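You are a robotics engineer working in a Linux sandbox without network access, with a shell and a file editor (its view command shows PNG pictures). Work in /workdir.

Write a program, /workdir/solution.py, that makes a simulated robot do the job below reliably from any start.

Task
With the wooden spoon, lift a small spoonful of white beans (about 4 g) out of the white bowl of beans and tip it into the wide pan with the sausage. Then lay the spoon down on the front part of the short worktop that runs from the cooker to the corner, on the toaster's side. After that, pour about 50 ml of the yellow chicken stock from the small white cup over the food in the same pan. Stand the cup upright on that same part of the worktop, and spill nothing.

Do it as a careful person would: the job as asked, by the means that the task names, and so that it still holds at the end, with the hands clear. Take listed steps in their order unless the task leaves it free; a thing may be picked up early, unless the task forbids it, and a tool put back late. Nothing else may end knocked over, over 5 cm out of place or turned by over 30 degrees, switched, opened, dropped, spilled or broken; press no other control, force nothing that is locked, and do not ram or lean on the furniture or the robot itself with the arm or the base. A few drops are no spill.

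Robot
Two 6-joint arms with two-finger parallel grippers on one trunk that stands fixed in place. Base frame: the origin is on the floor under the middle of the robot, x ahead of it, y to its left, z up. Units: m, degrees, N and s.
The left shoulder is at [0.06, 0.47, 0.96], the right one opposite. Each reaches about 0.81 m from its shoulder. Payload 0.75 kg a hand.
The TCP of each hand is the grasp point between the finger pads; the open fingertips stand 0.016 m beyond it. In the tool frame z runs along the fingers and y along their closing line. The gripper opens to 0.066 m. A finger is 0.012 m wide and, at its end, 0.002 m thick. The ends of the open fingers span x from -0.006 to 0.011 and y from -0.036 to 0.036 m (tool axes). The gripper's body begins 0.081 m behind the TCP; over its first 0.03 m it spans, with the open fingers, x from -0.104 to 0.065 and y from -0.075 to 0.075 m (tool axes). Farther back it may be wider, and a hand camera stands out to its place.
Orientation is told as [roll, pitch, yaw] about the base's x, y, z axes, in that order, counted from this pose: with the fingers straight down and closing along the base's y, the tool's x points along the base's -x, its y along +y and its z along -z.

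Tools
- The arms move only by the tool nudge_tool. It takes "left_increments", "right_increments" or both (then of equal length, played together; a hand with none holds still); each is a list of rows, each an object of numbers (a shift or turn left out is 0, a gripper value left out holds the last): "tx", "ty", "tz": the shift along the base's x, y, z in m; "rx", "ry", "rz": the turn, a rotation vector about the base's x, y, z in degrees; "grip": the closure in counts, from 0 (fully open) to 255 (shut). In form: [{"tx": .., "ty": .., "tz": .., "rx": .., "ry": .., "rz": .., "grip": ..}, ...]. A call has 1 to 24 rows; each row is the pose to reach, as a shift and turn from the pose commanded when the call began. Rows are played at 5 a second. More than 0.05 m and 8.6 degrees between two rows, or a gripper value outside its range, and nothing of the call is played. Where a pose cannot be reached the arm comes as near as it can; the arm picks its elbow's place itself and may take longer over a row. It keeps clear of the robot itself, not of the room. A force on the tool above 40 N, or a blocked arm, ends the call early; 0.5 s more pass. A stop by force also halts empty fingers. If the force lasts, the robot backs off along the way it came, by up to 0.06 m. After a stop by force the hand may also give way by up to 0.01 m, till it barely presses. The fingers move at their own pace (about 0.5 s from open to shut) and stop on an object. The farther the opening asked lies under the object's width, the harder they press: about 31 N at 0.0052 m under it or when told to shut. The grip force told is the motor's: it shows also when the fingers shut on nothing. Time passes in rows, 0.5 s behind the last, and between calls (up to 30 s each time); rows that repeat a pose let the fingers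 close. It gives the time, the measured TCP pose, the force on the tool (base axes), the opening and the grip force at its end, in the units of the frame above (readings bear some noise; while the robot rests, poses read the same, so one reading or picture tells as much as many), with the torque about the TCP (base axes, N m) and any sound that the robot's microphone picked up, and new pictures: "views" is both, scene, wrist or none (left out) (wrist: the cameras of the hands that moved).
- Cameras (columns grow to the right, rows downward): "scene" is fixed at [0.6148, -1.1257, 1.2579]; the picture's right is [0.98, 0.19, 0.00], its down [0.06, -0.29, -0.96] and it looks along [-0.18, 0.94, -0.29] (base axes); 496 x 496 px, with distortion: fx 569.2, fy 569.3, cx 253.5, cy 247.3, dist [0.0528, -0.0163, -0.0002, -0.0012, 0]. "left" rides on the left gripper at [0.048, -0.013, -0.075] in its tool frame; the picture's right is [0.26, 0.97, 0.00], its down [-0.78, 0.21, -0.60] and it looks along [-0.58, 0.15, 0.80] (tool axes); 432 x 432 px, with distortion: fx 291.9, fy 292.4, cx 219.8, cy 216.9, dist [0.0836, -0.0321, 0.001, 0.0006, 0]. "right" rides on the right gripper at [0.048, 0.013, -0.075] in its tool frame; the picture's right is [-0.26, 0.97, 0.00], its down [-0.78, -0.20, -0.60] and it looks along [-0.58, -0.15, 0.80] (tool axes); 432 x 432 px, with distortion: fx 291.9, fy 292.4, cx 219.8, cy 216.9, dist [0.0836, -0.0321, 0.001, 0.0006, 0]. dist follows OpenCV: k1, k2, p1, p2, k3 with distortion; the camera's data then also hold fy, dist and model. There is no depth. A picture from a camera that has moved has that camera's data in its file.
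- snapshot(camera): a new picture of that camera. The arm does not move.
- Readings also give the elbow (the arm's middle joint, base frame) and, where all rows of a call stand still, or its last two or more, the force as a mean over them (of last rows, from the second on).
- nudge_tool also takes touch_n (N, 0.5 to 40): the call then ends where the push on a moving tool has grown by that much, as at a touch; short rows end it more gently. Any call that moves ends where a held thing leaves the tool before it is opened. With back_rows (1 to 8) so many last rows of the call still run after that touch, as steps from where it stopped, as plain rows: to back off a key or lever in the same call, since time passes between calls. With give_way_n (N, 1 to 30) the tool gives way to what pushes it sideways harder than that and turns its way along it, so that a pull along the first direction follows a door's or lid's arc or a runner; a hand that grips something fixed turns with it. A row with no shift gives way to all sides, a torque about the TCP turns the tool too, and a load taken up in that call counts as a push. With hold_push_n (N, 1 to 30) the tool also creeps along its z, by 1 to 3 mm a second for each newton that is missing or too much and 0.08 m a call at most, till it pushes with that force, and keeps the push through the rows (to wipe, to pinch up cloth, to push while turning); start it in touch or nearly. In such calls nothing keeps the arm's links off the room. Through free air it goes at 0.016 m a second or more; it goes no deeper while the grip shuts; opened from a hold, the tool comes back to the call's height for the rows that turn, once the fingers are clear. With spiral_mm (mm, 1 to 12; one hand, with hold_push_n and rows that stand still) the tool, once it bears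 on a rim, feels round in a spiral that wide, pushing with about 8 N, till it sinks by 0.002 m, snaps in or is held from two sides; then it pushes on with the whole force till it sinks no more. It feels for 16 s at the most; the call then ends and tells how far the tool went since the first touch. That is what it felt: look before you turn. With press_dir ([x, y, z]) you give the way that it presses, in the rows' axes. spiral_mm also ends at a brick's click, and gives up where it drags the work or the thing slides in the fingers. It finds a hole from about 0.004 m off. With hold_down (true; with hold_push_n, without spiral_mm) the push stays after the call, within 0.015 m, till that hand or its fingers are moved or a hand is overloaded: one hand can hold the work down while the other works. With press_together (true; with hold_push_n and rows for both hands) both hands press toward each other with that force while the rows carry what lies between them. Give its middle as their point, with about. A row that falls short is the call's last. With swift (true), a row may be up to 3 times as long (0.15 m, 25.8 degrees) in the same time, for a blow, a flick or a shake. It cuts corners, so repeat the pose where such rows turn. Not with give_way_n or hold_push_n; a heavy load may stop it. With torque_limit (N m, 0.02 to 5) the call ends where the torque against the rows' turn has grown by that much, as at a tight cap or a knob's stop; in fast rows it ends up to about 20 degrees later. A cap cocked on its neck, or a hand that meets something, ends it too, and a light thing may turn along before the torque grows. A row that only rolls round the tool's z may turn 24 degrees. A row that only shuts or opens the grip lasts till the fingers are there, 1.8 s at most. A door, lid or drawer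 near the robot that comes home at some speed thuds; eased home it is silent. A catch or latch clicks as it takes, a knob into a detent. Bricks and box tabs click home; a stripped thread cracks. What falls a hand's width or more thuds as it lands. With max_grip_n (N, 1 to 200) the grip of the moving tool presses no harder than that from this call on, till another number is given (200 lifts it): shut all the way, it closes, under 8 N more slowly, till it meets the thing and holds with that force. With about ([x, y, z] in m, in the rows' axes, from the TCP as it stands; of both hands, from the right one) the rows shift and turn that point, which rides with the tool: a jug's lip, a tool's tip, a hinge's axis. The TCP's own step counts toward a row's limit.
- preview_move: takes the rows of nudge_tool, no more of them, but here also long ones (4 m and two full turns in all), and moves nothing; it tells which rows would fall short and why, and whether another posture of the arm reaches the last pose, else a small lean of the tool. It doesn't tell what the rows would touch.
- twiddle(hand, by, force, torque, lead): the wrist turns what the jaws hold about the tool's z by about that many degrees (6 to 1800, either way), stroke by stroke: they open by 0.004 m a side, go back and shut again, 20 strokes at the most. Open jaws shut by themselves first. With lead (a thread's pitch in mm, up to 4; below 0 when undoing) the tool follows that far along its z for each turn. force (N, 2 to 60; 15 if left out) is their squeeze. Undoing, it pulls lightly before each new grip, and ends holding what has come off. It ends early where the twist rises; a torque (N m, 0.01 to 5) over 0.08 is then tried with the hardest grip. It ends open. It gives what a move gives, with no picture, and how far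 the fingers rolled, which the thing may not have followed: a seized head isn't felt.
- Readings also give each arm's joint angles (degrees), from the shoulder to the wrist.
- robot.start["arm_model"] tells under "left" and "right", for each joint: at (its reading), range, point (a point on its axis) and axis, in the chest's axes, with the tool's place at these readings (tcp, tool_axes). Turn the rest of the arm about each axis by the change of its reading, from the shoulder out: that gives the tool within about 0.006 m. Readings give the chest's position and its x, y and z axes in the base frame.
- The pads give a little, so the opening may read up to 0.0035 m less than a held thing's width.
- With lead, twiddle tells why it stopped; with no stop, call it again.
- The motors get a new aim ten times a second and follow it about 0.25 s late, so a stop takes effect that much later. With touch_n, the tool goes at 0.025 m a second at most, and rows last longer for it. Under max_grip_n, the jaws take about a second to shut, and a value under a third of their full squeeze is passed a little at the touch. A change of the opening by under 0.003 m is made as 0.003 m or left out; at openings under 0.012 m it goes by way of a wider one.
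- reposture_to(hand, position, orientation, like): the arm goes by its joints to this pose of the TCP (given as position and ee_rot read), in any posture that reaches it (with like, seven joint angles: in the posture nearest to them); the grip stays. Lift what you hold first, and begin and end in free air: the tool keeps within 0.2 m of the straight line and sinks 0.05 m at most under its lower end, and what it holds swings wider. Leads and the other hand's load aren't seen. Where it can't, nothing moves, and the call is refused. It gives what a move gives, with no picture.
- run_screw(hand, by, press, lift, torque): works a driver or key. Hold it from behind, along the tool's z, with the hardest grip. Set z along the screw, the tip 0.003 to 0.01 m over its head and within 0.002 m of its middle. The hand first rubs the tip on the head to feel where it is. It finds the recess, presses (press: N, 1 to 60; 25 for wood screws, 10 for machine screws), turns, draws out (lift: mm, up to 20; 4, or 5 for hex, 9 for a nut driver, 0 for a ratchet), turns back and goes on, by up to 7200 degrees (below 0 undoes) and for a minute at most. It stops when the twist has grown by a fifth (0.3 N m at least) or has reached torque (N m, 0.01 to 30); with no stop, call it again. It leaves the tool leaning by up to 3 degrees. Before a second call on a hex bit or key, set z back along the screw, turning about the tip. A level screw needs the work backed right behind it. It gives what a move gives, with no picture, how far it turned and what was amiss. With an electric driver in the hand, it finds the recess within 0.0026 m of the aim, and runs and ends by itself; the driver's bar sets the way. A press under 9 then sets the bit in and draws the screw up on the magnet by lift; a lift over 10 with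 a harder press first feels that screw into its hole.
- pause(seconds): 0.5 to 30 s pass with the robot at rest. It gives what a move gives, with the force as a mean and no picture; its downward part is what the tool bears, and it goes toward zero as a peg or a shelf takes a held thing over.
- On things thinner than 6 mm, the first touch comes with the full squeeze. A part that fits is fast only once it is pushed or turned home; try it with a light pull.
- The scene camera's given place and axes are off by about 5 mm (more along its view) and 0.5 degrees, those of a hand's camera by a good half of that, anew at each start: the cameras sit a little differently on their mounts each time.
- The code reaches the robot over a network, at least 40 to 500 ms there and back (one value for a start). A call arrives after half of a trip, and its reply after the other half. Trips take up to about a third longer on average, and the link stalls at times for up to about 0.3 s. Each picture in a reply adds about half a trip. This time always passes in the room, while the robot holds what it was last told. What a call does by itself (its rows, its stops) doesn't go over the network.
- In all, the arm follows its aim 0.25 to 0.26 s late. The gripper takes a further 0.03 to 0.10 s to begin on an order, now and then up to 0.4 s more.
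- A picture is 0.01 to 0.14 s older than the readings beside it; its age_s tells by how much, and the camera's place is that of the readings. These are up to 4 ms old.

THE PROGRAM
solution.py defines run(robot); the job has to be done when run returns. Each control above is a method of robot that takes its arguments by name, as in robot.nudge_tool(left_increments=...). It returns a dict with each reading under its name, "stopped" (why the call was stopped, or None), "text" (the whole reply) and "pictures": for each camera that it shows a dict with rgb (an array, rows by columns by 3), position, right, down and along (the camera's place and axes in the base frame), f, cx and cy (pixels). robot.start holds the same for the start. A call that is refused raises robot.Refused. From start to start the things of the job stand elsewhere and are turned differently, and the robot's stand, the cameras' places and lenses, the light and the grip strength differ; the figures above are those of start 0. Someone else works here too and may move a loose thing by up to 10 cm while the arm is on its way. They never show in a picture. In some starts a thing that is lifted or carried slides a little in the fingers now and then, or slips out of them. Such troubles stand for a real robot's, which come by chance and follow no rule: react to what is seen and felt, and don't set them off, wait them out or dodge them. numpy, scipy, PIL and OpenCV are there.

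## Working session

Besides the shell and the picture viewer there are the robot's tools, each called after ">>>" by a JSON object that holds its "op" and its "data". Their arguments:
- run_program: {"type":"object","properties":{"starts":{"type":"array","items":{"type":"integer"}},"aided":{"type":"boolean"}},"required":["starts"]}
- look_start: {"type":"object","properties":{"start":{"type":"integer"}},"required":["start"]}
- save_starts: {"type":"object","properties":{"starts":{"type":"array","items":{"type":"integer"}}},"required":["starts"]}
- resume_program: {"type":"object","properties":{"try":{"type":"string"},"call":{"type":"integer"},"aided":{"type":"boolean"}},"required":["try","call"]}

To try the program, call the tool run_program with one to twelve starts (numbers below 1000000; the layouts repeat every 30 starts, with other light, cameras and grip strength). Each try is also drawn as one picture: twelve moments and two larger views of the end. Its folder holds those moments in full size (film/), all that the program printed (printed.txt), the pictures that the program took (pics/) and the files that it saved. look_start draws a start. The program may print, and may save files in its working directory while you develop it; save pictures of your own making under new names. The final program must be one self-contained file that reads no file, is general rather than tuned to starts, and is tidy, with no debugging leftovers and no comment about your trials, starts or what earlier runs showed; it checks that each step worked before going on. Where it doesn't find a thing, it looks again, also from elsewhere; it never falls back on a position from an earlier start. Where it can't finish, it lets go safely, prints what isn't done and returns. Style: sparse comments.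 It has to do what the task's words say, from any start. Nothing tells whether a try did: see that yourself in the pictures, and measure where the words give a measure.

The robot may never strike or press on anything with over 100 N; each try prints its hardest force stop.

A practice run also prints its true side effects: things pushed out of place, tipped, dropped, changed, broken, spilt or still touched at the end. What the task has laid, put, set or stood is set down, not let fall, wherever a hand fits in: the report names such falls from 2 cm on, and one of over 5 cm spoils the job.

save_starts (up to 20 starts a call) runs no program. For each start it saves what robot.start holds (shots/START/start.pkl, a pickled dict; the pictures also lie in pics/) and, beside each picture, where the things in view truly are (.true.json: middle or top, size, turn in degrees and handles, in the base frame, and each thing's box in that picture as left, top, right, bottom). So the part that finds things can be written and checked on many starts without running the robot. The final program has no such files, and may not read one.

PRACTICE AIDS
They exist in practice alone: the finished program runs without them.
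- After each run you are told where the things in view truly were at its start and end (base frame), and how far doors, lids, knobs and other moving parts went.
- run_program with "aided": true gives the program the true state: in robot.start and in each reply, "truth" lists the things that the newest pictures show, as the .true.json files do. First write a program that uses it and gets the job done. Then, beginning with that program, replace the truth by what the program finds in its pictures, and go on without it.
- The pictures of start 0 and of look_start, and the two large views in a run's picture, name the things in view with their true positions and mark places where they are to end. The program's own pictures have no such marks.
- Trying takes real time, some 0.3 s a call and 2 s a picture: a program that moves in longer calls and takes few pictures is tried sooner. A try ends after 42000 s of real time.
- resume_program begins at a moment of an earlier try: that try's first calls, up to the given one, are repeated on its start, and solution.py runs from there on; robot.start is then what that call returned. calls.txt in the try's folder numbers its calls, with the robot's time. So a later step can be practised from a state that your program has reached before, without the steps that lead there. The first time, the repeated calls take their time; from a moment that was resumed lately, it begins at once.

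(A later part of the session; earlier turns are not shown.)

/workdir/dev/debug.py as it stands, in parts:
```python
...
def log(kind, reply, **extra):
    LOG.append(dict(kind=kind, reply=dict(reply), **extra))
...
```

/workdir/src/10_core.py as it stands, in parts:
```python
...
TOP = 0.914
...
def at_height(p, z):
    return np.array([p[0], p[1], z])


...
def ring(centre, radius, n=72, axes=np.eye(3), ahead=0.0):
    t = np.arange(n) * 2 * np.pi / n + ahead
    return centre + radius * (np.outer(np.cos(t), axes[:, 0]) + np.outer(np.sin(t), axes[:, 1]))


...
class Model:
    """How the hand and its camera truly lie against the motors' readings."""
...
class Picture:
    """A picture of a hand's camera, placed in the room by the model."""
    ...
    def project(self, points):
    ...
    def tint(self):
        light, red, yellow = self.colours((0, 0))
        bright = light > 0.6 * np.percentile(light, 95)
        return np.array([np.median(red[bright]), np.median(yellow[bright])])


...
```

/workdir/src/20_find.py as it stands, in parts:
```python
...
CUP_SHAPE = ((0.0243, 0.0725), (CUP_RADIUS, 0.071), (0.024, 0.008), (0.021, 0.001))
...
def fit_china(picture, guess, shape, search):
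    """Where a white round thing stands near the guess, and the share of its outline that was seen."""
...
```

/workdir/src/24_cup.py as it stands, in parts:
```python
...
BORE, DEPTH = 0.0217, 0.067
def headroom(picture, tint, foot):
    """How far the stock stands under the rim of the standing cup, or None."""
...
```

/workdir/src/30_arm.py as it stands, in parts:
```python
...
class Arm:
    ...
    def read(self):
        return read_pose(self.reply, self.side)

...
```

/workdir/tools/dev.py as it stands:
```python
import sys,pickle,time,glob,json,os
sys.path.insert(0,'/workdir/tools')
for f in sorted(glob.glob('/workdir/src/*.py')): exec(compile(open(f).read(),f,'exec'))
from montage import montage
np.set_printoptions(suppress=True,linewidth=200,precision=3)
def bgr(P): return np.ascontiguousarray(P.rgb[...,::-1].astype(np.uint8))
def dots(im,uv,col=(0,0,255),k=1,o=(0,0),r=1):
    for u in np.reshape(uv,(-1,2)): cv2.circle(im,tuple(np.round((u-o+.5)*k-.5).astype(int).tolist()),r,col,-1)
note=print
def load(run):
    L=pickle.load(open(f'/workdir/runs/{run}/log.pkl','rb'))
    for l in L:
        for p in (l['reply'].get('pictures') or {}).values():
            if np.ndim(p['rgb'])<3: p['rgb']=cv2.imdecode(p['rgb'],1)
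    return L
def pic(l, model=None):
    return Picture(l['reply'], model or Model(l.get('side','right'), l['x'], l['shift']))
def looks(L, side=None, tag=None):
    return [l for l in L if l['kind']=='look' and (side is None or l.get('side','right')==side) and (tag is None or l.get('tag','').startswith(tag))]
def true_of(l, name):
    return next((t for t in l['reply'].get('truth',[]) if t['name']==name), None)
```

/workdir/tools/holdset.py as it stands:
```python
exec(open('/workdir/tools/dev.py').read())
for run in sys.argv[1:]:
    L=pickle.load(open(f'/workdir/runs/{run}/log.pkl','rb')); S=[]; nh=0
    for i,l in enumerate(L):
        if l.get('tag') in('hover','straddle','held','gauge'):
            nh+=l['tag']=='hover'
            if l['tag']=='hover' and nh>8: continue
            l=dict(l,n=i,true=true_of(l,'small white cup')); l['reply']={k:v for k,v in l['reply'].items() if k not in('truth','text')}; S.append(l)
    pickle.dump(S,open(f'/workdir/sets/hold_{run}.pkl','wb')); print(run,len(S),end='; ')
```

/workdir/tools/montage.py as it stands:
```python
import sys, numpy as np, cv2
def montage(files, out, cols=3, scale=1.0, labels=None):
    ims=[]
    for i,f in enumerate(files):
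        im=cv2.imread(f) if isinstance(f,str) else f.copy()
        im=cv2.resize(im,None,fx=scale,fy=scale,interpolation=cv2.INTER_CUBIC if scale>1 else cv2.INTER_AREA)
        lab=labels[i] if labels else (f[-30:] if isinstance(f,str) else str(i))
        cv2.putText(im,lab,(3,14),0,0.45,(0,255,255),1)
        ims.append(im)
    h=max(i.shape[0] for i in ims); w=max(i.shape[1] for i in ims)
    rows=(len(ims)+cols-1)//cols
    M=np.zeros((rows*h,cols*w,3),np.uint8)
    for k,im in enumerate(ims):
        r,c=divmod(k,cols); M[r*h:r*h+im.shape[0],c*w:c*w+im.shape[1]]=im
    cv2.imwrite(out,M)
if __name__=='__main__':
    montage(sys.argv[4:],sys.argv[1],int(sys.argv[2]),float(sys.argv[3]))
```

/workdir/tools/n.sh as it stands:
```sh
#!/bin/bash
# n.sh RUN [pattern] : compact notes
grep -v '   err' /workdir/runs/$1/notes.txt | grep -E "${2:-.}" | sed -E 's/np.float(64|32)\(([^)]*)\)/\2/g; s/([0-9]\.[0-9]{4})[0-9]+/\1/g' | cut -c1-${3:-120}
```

```bash
cd /workdir && python3 tools/holdset.py $(ls runs | grep -E '029_|026_') >/dev/null; cat > tools/showgauge.py <<'E'
exec(open('/workdir/tools/dev.py').read())
Zs=[]; note=lambda *a:Zs.append(a); ims=[]
for s in sys.argv[1:]:
  L0=pickle.load(open(f'/workdir/runs/{s}/log.pkl','rb'))[0]['reply']; p=L0['pictures']['right']; p['rgb']=cv2.imdecode(p['rgb'],1); tint=Picture(L0,Model('right')).tint()
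  for l in [l for l in pickle.load(open(f'/workdir/sets/hold_{s}.pkl','rb')) if l['tag']=='gauge'][:3]:
    p=l['reply']['pictures']['right']; p['rgb']=cv2.imdecode(p['rgb'],1); P=pic(l)
    foot,g=fit_china(P,l['cup'],CUP_SHAPE,0.015); d=headroom(P,tint,foot); print(s,l['n'],round(g,2),Zs[-1][1:])
    o=(P.project(foot+Z*0.06)-[55,55]).astype(int)
    im=cv2.resize(bgr(P)[o[1]:o[1]+110,o[0]:o[0]+110],None,fx=3,fy=3,interpolation=cv2.INTER_CUBIC); v=Zs[-1][2]
    dots(im,P.project(ring(at_height(v,TOP+0.0715-v[2]),BORE,40)),(0,255,0),3,o); dots(im,P.project(ring(at_height(v,TOP+0.0715),BORE,40)),(0,0,255),3,o); ims.append(im)
cv2.imwrite('/workdir/view/a.png',np.hstack(ims))
E
python3 tools/showgauge.py 029_start45 029_start85; tools/n.sh 029_start0 'pinch|seat|spoon 0|SETB' 130 | awk -F'[][]' '$2>195 && $2<335' | sed 's/  */ /g'
```

```text
029_start45 237 1.0 (np.float64(0.018000000000000002), array([ 0.459, -0.286,  0.016]), np.float64(0.85))
029_start45 260 0.87 (np.float64(0.029), array([ 0.466, -0.295,  0.026]), np.float64(0.7833333333333333))
029_start45 294 0.8 (np.float64(0.029), array([ 0.466, -0.297,  0.025]), np.float64(0.75))
029_start85 299 1.0 (np.float64(0.02), array([ 0.489, -0.271,  0.019]), np.float64(0.8833333333333333))
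029_start85 328 0.53 (np.float64(0.016), array([ 0.522, -0.253,  0.017]), np.float64(0.8333333333333334))
[200] seat False [ 0.1098 -0.0003 -0.0071 35.7276 -0.1529 13.4505] 0.6617 0.0062
[201] seat False [ 0.1095 -0.0003 -0.0073 36.0292 -0.3325 12.4767] 0.6764 0.0062
[204] seat False [ 0.1097 -0.0008 -0.008 38.1657 -0.4446 15.1992] 0.6865 0.0059
[215] pinch 0.012 [0.11 0. 0.01 0. 0. 0. ] 0.04
[217] spoon 0.11 [ 0.0006 -0.0002 0. ] [-0. -0. 0.]
[219] spoon 0.07 [-0.0003 -0.0003 0. ] [-0.0002 0. 0. ]
[221] spoon 0.025 [0.0002 0.0003 0. ] [-0.0002 -0. 0. ]
[227] SETBACK stopped in row 8 (right hand): the held thing left the tool; the commanded pose is now the measured one [('serve', 1
[241] pinch 0.012 [0.11 0. 0.01 0. 0. 0. ] 0.04
[244] spoon 0.11 [ 0. -0.0007 0. ] [-0.0001 -0. 0. ]
[247] spoon 0.07 [0. 0.0008 0. ] [-0.0002 -0. 0. ]
[249] spoon 0.025 [-0.0002 -0.0004 0. ] [-0.0002 -0. 0. ]
[253] SETBACK stopped in row 5 (right hand): the held thing left the tool; the commanded pose is now the measured one [('serve', 1
[267] pinch 0.012 [0.11 0. 0.01 0. 0. 0. ] 0.04
[269] spoon 0.11 [ 0.0005 -0.0006 0. ] [ 0. 0. -0.]
[272] spoon 0.07 [-0.0004 0.0007 0. ] [-0.0003 -0. 0. ]
[274] spoon 0.025 [ 0.0006 -0.0001 0. ] [-0.0004 -0. 0. ]
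[278] SETBACK stopped in row 6 (right hand): the held thing left the tool; the commanded pose is now the measured one [('serve', 1
[294] pinch 0.012 [0.11 0. 0.01 0. 0. 0. ] 0.04
[296] spoon 0.11 [ 0.0013 -0.0004 0. ] [ 0.0001 0. -0. ]
[298] spoon 0.07 [-0.0009 0.0004 0. ] [-0.0007 -0. 0. ]
[300] spoon 0.025 [-0.0001 0.0004 0. ] [-0.0001 -0. 0. ]
[305] seat True [ 0.1076 -0.0007 0.0088 0.1292 -0.2806 2.4739] 0.875 0.0092
[307] seat False [ 0.1088 -0.0007 0.0086 0.2334 -0.1733 2.9934] 0.875 0.0092
[309] seat False [ 0.1086 -0.0004 0.0089 0.0743 -0.1439 0.4264] 0.8888 0.0092
[320] seat True [ 0.1079 -0.0006 -0.0016 20.636 -0.2332 14.4493] 0.8611 0.007
[323] seat False [ 0.1098 -0.0005 -0.0006 21.0417 -0.3701 14.7233] 0.8611 0.007
[328] seat False [ 0.1091 -0.0002 -0.0003 14.8861 -0.3676 15.4724] 0.8055 0.007
[333] seat False [ 0.1097 -0.0003 0.0001 14.5166 -0.2063 12.3705] 0.8611 0.007
[334] seat False [ 0.1099 -0.0003 0.0001 14.5433 -0.2495 12.1475] 0.8611 0.007
```

View /workdir/view/a.png

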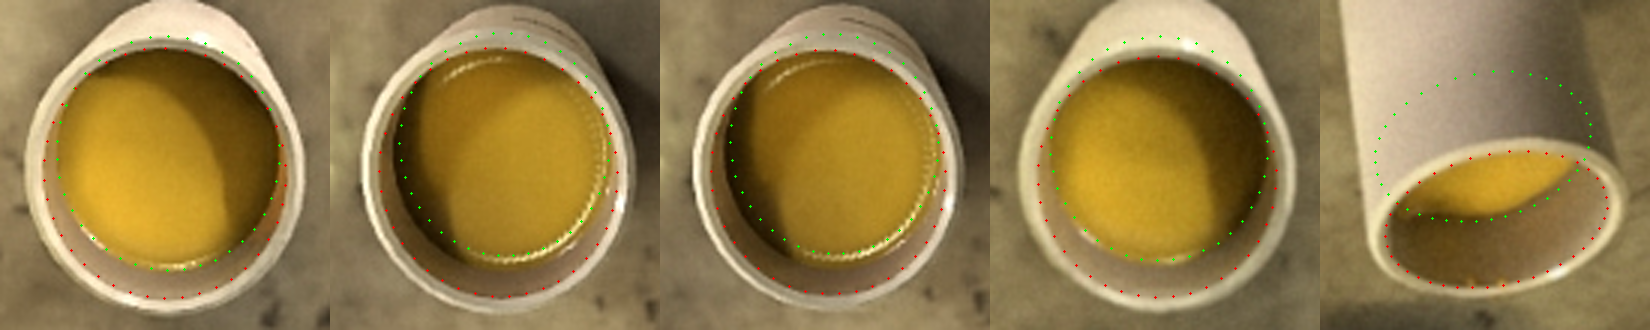

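```bash
cd /workdir && ls && wc -l src/* && cat build.sh && cat dev/common.py && cat dev/variant.json && cat src/24_cup.py
```

```text
__pycache__
build.sh
dev
pics
runs
sets
shots
solution.py
src
src_bak_023
src_bak_027
start0
tools
view
  372 src/10_core.py
  155 src/20_find.py
   58 src/22_held.py
   40 src/23_count.py
   79 src/24_cup.py
   63 src/26_room.py
  154 src/30_arm.py
  120 src/40_job.py
  387 src/50_beans.py
  251 src/60_stock.py
   38 src/70_run.py
 1717 total
#!/bin/bash
# build.sh [experiment.py] -> solution.py with debug hooks;  build.sh final -> stripped
cd /workdir
if [ "$1" = final ]; then cat src/*.py | grep -v '#D$' > solution.py
else { cat src/*.py; cat dev/debug.py; [ -n "$1" ] && cat "$@"; echo 'run = debugged(run)'; } > solution.py; fi
python3 -m py_compile solution.py
import random, json
V = {k: random.SystemRandom().choice(v) for k, v in json.load(open('/workdir/dev/variant.json')).items()}
def rel(arm, tag, name='wooden spoon'):
    t = truth(arm, name); p, R = arm.pose
    if t: note('TRUE', tag, arm.reply['clock'], 'w', arm.width, 'd', np.round((np.array(t['centre']) - p) @ R * 1000, 1), 'tilt', t['tilt'], t['foot_top_z'], t['centre'])
def true_tip(self, seat):
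    P = Picture(LOG[-1]['reply'], self.arm.model)
    t = truth(None, 'wooden spoon')
    if not t: return
    c = np.array(t['centre']); d = unit(c - t['handles'][0]); tip = c + d * 0.163
    f = lambda s: np.round((P.from_tool(placed(seat_pose(s), X * 0.0375)) - tip) * 1000).astype(int)
    note('TIPERR fit', f(seat), 'held', f(self.seat), 'pitch', round(-np.degrees(np.arcsin(d[2])), 1), round(-np.degrees(np.arcsin((P.hand[1] @ seat_pose(seat)[1])[2, 0])), 1))
{"dry":[1]}


# ---------------------------------------------------------------- the cup

BORE, DEPTH = 0.0217, 0.067


def headroom(picture, tint, foot):
    """How far the stock stands under the rim of the standing cup, or None."""
    rim = foot + Z * (CUP_HEIGHT - 0.0005)
    yellow = picture.sample(stock(picture, tint), disc := rim + Grid(-0.02, 0.02, -0.02, 0.02, 0.0007).points(0))
    inside, sight = np.linalg.norm(disc - rim, axis=2) < 0.02, disc - picture.eye
    depths = np.arange(0.004, DEPTH, 0.001)
    wet = [np.linalg.norm((disc - rim - sight * d / sight[..., 2:])[..., :2], axis=2) < BORE for d in depths]
    depth = depths[np.argmin([np.abs(w - yellow)[inside].sum() for w in wet])]
    away = (rim - picture.eye) * [1, 1, 0] / (picture.eye[2] - rim[2])
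    reach = np.arccos(np.clip(np.linalg.norm(away) * depth / (2 * BORE), 0, 0.97)) * np.linspace(-0.8, 0.8, 30)

    def outline(v):
        t = np.radians(bearing(away)) + np.r_[reach, reach + np.pi]
        middles = at_height(v, rim[2]) - np.outer(np.repeat([v[2], 0], 30), Z)
        return [picture.project(middles + BORE * np.c_[np.cos(t - d), np.sin(t - d), 0 * t]) for d in (0, 0.01)]

    blue = cv2.GaussianBlur(picture.rgb[..., 2], (0, 0), 0.6)
    v, good = fit_outline(blue, outline, [*rim[:2], depth], np.array([0.002, 0.002, 0.005]), (4, 3), 4.0)
    note('headroom', depth, v, good.mean())  #D
    return v[2] if good.mean() > 0.6 else None


def headroom_after(tilt):
    """How far under the rim the stock stands again after the cup was tilted so far."""
    u = np.linspace(-1, 1, 201)
    return np.average(np.minimum(BORE * (1 - u) * np.tan(np.radians(tilt)), DEPTH), weights=np.sqrt(1 - u * u))


def millilitres(drop):
    return 1e6 * np.pi * BORE ** 2 * drop


GRIP_HEIGHT, GRIP_POINT = 0.03, np.array([PAD, 0, -0.016])


def hold_pose(hold):
    """The cup's foot and axes in the tool frame, from its shift on the pads, the hand's lean and its roll."""
    hold = np.asarray(hold, float)
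    R = DOWN @ Rotation.from_euler('YX', hold[..., 3:] * [1, -1], degrees=True).as_matrix()
    return GRIP_POINT + np.einsum('...ij,...j->...i', R, hold[..., :3] - Z * GRIP_HEIGHT), R


def cup_outline(picture, holds):
    """For each hold: pixels on the cup's sides, rim and foot, and pixels just ahead of them."""
    foot, R = hold_pose(holds)
    eye = np.einsum('ni,nij->nj', picture.to_tool(picture.eye) - foot, R)
    s = np.linspace(-0.9, 0.9, 20) + np.array([[0], [0.01]])
    side, one = np.interp(s, (-1, 1), (0.008, 0.071)), np.ones_like(s)
    height = np.hstack([side, 0.0715 * one, side, 0.0005 + 0.004 * s ** 4])[:, None]
    angle = (np.arctan2(eye[:, 1:2], eye[:, :1])
             + np.hstack([one, s, -one, s])[:, None] * np.arccos(CUP_RADIUS / np.hypot(eye[:, :1], eye[:, 1:2])))
    radius = np.interp(height, (0.0005, 0.003, 0.008, 0.07), (0.021, 0.0232, 0.024, CUP_RADIUS))
    points = np.stack([radius * np.cos(angle), radius * np.sin(angle), height + 0 * angle], -1)
    return picture.project(picture.from_tool(np.einsum('nij,anpj->anpi', R, points) + foot[:, None]))


def fit_hold(picture, guess, spans):
    """How the cup sits in the fingers, within so much of the guess, and the share of its outline that was seen.

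    Only sharp edges count, as the hand throws soft shadows on the cup.
    """
    image = np.log(cv2.GaussianBlur(picture.rgb[..., 1:].mean(2), (0, 0), 1.0) + 15)
    sides, steps, hold = np.arange(80) // 20 % 2 == 0, np.array([0.001, 0.0004, 0.0002, 1.5, 0.75]), guess
    for part, span in ((sides, np.multiply(spans, [1, 1, 0, 1, 1])), (~sides, [0.001, 0, spans[2], 1.5, 0])):
        holds = lattice(hold, span, 2 * np.round(span / steps).astype(int) + 1)
        outline = cup_outline(picture, holds)[:, :, part]
        near, far = (cv2.blur(contrast(image, *outline, reach), (5, 1)) for reach in (2, 6))
        score = np.clip(np.abs(near) - 0.5 * np.abs(far - near), 0, 0.1).sum(1)
        hold = holds[(score - np.abs(holds - guess) @ [10, 0, 4, 0.01, 0]).argmax()]
    hold, good = fit_outline(image, lambda v: cup_outline(picture, v[None])[:, 0], hold,
                             np.array([0.001, 0.0005, 0.001, 1.5, 1]), (3,), 0.012, signed=False)
    return hold, good.mean()
```

```bash
cd /workdir && cat src/60_stock.py src/70_run.py
```

```text
class Stock(Chore):
    """Pouring from the cup."""

    WANTED, SLACK, LAG = 50, 8, 2.5  # ml; the lag has not yet run out when the cup comes up again
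    CARRY = 1.012
    # The grip is low, so that a cup that slides down still has wall between the fingers.
    HOLDS = [np.array([0, 0, (lean - 55) * 0.0003, lean, 0]) for lean in (55, 48, 40, 30)]
    SHAPE = np.vstack([ring(Z * h, CUP_RADIUS, 16) for h in (0.002, 0.036, CUP_HEIGHT)])

    def __init__(self, cook):
        super().__init__(cook)
        self.hold = self.seen_hold = self.depth = None
        self.poured, self.tipped = 0, False

    def hand_for(self, foot, R, hold=None):
        """The hand's pose that puts the cup at the foot with these axes."""
        at, axes = hold_pose(self.hold if hold is None else hold)
        return foot - R @ axes.T @ at, R @ axes.T

    def points(self, pose):
        return placed(pose, np.vstack([hand_shape(0.045), placed(hold_pose(self.hold), self.SHAPE)]))

    def approach(self, foot, heading, hold):
        """Poses from the hover down to the grip."""
        grip = self.hand_for(foot, turn(Z, heading), hold)
        hover = backed(grip, 0.08)[0] + Z * 0.02, aim(heading, hold[3] - 22)
        return [hover, *between(hover, backed(grip, 0.035), 0.03, 10), grip]

    def stance(self, feet, holds):
        """The place, heading and hold that leave the hand the most room."""
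        hand, model = hand_shape(0.066), self.arm.model
        for margin, leans in ((0.02, 1), (0.012, 2), (0.008, 4), (0.004, 4), (0.001, 4)):
            for hold, foot, aside in product(holds[:leans], feet, sorted(range(-120, 121, 8), key=lambda a: abs(a + 28))):
                poses = self.approach(foot, radial(foot) + aside, hold)
                lifted = raised(poses[-1], self.CARRY - TOP)
                if (all(self.room.sunk(placed(pose, hand), margin, ['cup']) <= 0 for pose in poses[::-1])
                        and model.reaches(*poses, lifted, raised(poses[0], 0.02), spare=4)):
                    note('stance', margin, foot, aside, hold)  #D
                    return foot, radial(foot) + aside, hold
        raise Trouble('there is no room for the hand at the cup')

    def gauge(self, heading):
        """Look steeply into the standing cup for how far the stock stands under its rim."""
        arm, room = self.arm, self.room
        for aside in (0, 25, -25, 50, 0):
            arm.swing(arm.gaze(room.cup + Z * 0.06, heading + aside, 0.18, -6, 0.33), grip=OPEN)
            picture = arm.look()
            foot, seen = fit_china(picture, room.cup, CUP_SHAPE, 0.015)
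            depth = headroom(picture, self.cook.tint, foot) if seen > 0.3 else None
            tag('gauge', cup=room.cup); note('GAUGE', foot, seen, depth)  #D
            if depth is not None:
                self.poured += millilitres(depth - self.depth) if self.tipped else 0
                room.cup, self.depth, self.tipped = foot, depth, False
                note('RESULT', self.poured)  #D
                return
            if seen < 0.5:
                self.cook.watch('cup')
            heading = radial(room.cup)
        raise Trouble('the stock in the cup is not to be seen')

    def close_on(self, heading, hold):
        """Shut the fingers if the cup is seen between them; tells whether they have it."""
        arm = self.arm
        hold, seen = fit_hold(arm.look(), hold, (0.012, 0.007, 0.008, 1.5, 0.75))
        tag('straddle'); note('straddle', hold, seen); rel(arm, 'open', 'small white cup')  #D
        if seen < 0.4:
            return False
        if np.abs(hold[:2]).max() > 0.004:
            arm.go((arm.pose[0] + turn(Z, heading) @ [*hold[:2], 0], arm.goal[1]))
            hold[0] = 0
        if not 0.036 < arm.set_grip(SHUT) < 0.05:
            return False
        self.seen_hold, seen = fit_hold(arm.look(), hold * [1, 0, 1, 1, 0], (0.006, 0.0024, 0.005, 3, 1.5))
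        tag('held'); note('hold', self.seen_hold, seen); rel(arm, 'held', 'small white cup')  #D
        p, R = arm.pose
        self.hold = np.r_[self.seen_hold[:2], TOP + GRIP_HEIGHT - (p + R @ GRIP_POINT)[2], np.degrees(np.arccos(-R[2, 2])), 0]
        note('   HOLD', self.hold)  #D
        return True

    def take(self):
        arm, room = self.arm, self.room
        for least in (0.35, 0.3, 0.25, 0.2, 0.15):
            room.back = max(room.back, room.cup[0] + 0.05)
            foot, heading, hold = self.stance([room.cup], self.HOLDS)
            hover, *inward, grip = self.approach(foot, heading, hold)
            arm.swing(raised(hover, 0.02), grip=OPEN)
            arm.go(hover)
            arm.settle(0.003, 2)
            found, seen = fit_china(arm.look(), foot, CUP_SHAPE, 0.006)
            tag('hover', cup=foot); note('hover', found - foot, seen)  #D
            if seen > least and apart(found, foot) < 0.008:
                arm.go(*inward, step=0.02)
                arm.go(grip, step=0.012)
                arm.settle(0.002, 3)
                if self.close_on(heading, hold):
                    arm.holds, room.cup = self, None
                    return
                arm.set_grip(OPEN)
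                arm.go(*inward[::-1], hover, step=0.02)
            arm.go(raised(hover, 0.02))
            self.cook.watch('cup')
        raise Trouble('the cup could not be gripped')

    def check_hold(self):
        """Look how the cup sits in the fingers; tells whether it has slid."""
        hold, seen = fit_hold(self.arm.look(), self.seen_hold, (0.012, 0.0004, 0.045, 18, 0.75))
        tag('held'); note('hold', hold, seen); rel(self.arm, 'held', 'small white cup')  #D
        if self.arm.width < 0.02:
            raise Lost('the cup left the fingers')
        change = (hold - self.seen_hold) * [1, 0, 1, 1, 0]
        slid = seen > 0.4 and (np.abs(change) > [0.004, 1, 0.004, 4, 1]).any()
        if slid:
            self.hold, self.seen_hold = self.hold + change, hold
        return slid

    def sits_well(self):
        """Whether the fingers have the cup's middle, well away from the lip."""
        return abs(self.hold[0]) < 0.014 and abs(self.hold[2]) < 0.018 and 42 < self.hold[3] < 70

    def tilted(self, plan, tilt):
        """The hand's pose with the cup tilted so far and its lip as low over the food as is safe."""
        spot, heading, way = plan
        tip = turn(np.cross(Z, way), tilt)
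        foot, R = at_height(spot, 0.985) - tip @ (way * CUP_RADIUS + Z * CUP_HEIGHT), tip @ turn(Z, heading)
        pose = self.hand_for(foot, R)
        return raised(pose, max(0, self.room.sunk(self.points(pose), 0.011)) + 0.005)

    def plan_pour(self, final):
        """The spot, the hand's heading and the way to tip that keep the lip low and near the pan's middle."""
        pan, plans = self.room.pan, []
        out = radial(pan)
        for (heading, way), aside in product(((-10, -85), (-20, -80), (-30, -80), (-40, -85), (-50, -85)), (-0.02, 0, 0.02, 0.04)):
            for back in np.arange(0, 0.116, 0.005):
                plan = pan - level(out) * back + level(out + 90) * aside, out + heading, level(out + way)
                poses = []
                for tilt in (final, 50, 35, 20, 0):
                    poses.append(self.tilted(plan, tilt))
                    if not self.arm.model.reaches(poses[-1], spare=1):
                        break
                else:
                    if not self.arm.model.reaches(self.above(plan), spare=0):
                        continue
                    plans.append((np.mean([p[2] for p, _ in poses[:3]]) + 0.3 * apart(plan[0], pan), plan))
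                    break
        if not plans:
            raise Trouble('the pan is out of reach')
        return min(plans, key=lambda plan: plan[0])[1]

    def upright(self, foot=None, heading=None):
        """The hand's pose with the cup upright at carrying height, by default where it is now."""
        foot = placed(self.arm.goal, hold_pose(self.hold)[0]) if foot is None else foot
        heading = bearing(self.arm.goal[1][:, 1]) - 90 if heading is None else heading
        return self.hand_for(at_height(foot, self.CARRY), turn(Z, heading))

    def above(self, plan):
        spot, heading, way = plan
        return self.upright(spot - way * CUP_RADIUS - level(radial(spot)) * 0.01, heading)

    def bring(self, final):
        """Carry the cup over the pan; tells the plan for pouring, or None if the cup needs a new grip."""
        self.arm.go(self.upright(), step=0.005)
        self.check_hold()
        for _ in range(5):
            if not self.sits_well():
                break
            plan = self.plan_pour(final)
            self.carry(self.above(plan))
            if not any((self.cook.pan_moved(), self.check_hold())):
                return plan
        return None

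    def pour(self):
        """Tilt the cup over the food as far as leaves the wanted amount less in it."""
        arm = self.arm
        wanted = min(self.depth + (self.WANTED + self.LAG - self.poured) / millilitres(1), DEPTH - 0.001)
        final = brentq(lambda tilt: headroom_after(tilt) - wanted, 1, 89.9)
        onset = brentq(lambda tilt: headroom_after(tilt) - self.depth, 1, 89.9) - 6
        plan = self.bring(final)
        if plan is None:
            return
        note('PLAN', 'final', final, 'off', apart(plan[0], self.room.pan), 'heading', plan[1] - radial(self.room.pan), [round(placed(self.tilted(plan, t), hold_pose(self.hold)[0] + hold_pose(self.hold)[1] @ (turn(Z, -plan[1]) @ plan[2] * CUP_RADIUS + Z * CUP_HEIGHT))[2], 3) for t in (35, 50, final)])  #D
        if V['dry']: self.poured = 50; return  #D
        self.helper.go_home()
        arm.go(*(self.tilted(plan, tilt) for tilt in np.linspace(0, onset, 8)), step=0.012, degrees=5)
        if self.check_hold():
            arm.go(self.tilted(plan, onset), step=0.012, degrees=5)
        arm.settle(0.004, 1)
        self.tipped = True
        arm.go(*(self.tilted(plan, tilt) for tilt in np.r_[np.arange(onset, final, 4), final, final]))
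        self.check_hold()
        arm.go(*[self.tilted(plan, final)] * 2)
        rel(arm, 'final', 'small white cup')  #D
        top = self.above(plan)
        back = [(self.tilted(plan, final * (1 - s)), s) for s in np.linspace(0.1, 1, 10)]
        arm.go(*((p + (top[0] - back[-1][0][0]) * s, R) for (p, R), s in back), degrees=8)

    def plan_stand(self):
        """A free spot of the worktop's front part, and the hand's heading there."""
        room = self.room
        spots = Grid(room.front + 0.07, room.front + 0.24, room.side - 0.46, room.side - 0.07, 0.02).points(TOP).reshape(-1, 3)
        spots = [s for s in spots[np.argsort(apart(spots, np.array([room.front + 0.18, room.side - 0.11, 0])))]
                 if room.sunk(ring(s, CUP_RADIUS, 16), 0.045) <= 0]
        return self.stance(spots[:40], [self.hold])[:2]

    def set_down(self):
        """Stand the cup on the worktop's front part; tells the hand's heading."""
        arm = self.arm
        self.check_hold()
        if not self.clear(arm.goal, 0.005) or arm.goal[0][2] < self.CARRY:
            arm.go(self.upright(), step=0.015)
        foot, heading = self.plan_stand()
        self.carry(self.upright(foot, heading), 1.4)
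        for height in (0.012, 0.006, 0.006):
            if self.check_hold() or height > 0.01:
                arm.go(self.hand_for(foot + Z * height, turn(Z, heading)), step=0.02)
        hover, *inward, grip = self.approach(foot, heading, self.hold)
        arm.go(raised(grip, -0.002), step=0.004, free=False)
        rel(arm, 'down', 'small white cup')  #D
        arm.set_grip(OPEN)
        rel(arm, 'free', 'small white cup')  #D
        arm.holds, self.room.cup = None, foot
        arm.go(*inward[::-1], hover, raised(hover, 0.02), step=0.025)
        return heading

    def serve(self):
        """Pour till the level in the cup, gauged while it stands, has dropped by the wanted amount."""
        if self.arm.holds:
            self.set_down()
        self.cook.find_pan()
        self.cook.watch('cup')
        self.gauge(radial(self.room.cup))
        for _ in range(6):
            if self.poured > self.WANTED - self.SLACK:
                return
            self.take()
            self.pour()
            self.gauge(self.set_down())
        raise Trouble('too little stock came out of the cup')

    def put_away(self):
        """See to it that the cup stands on the worktop's front part."""
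        for _ in range(3):
            if self.arm.holds is None and self.room.cup is None:
                self.cook.watch('cup')
            if self.room.on_front(self.room.cup):
                return
            self.take()
            self.gauge(self.set_down())
        raise Trouble('the cup does not stand in its place')


def persist(arm, step):
    """Do the step; after a slip or another setback, begin it again from how things then stand."""
    for tries_left in range(4, -1, -1):
        try:
            return step()
        except Trouble as trouble:
            note('SETBACK', trouble, [(f.name, f.lineno) for f in traceback.extract_tb(trouble.__traceback__)][1:])  #D
            if isinstance(trouble, Lost):
                arm.holds = None
                arm.set_grip(OPEN if arm.width > 0.02 else counts_for(0.024))
            if not tries_left:
                raise
            arm.rise()


def run(robot):
    cook = Cook(robot)
    note('V', V)  #D
    steps = ['tip the beans into the pan', 'lay the spoon down', 'pour the stock', 'stand the cup on the worktop']
    try:
        cook.survey()
        beans, broth = Beans(cook), Stock(cook)
        for step in (beans.serve, beans.put_away, broth.serve, broth.put_away):
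            persist(cook.arm, step)
            steps.pop(0)
    except (Trouble, robot.Refused) as trouble:
        note(traceback.format_exc())  #D
        print(f'Not done: {", ".join(steps)} ({trouble}).')
    try:
        if cook.arm.holds:
            cook.arm.holds.set_down()
        cook.arm.rise()
        cook.arm.go_home()
        cook.helper.go_home()
    except (Trouble, robot.Refused) as trouble:
        print(f'Not done: bring the hands clear ({trouble}).')
```

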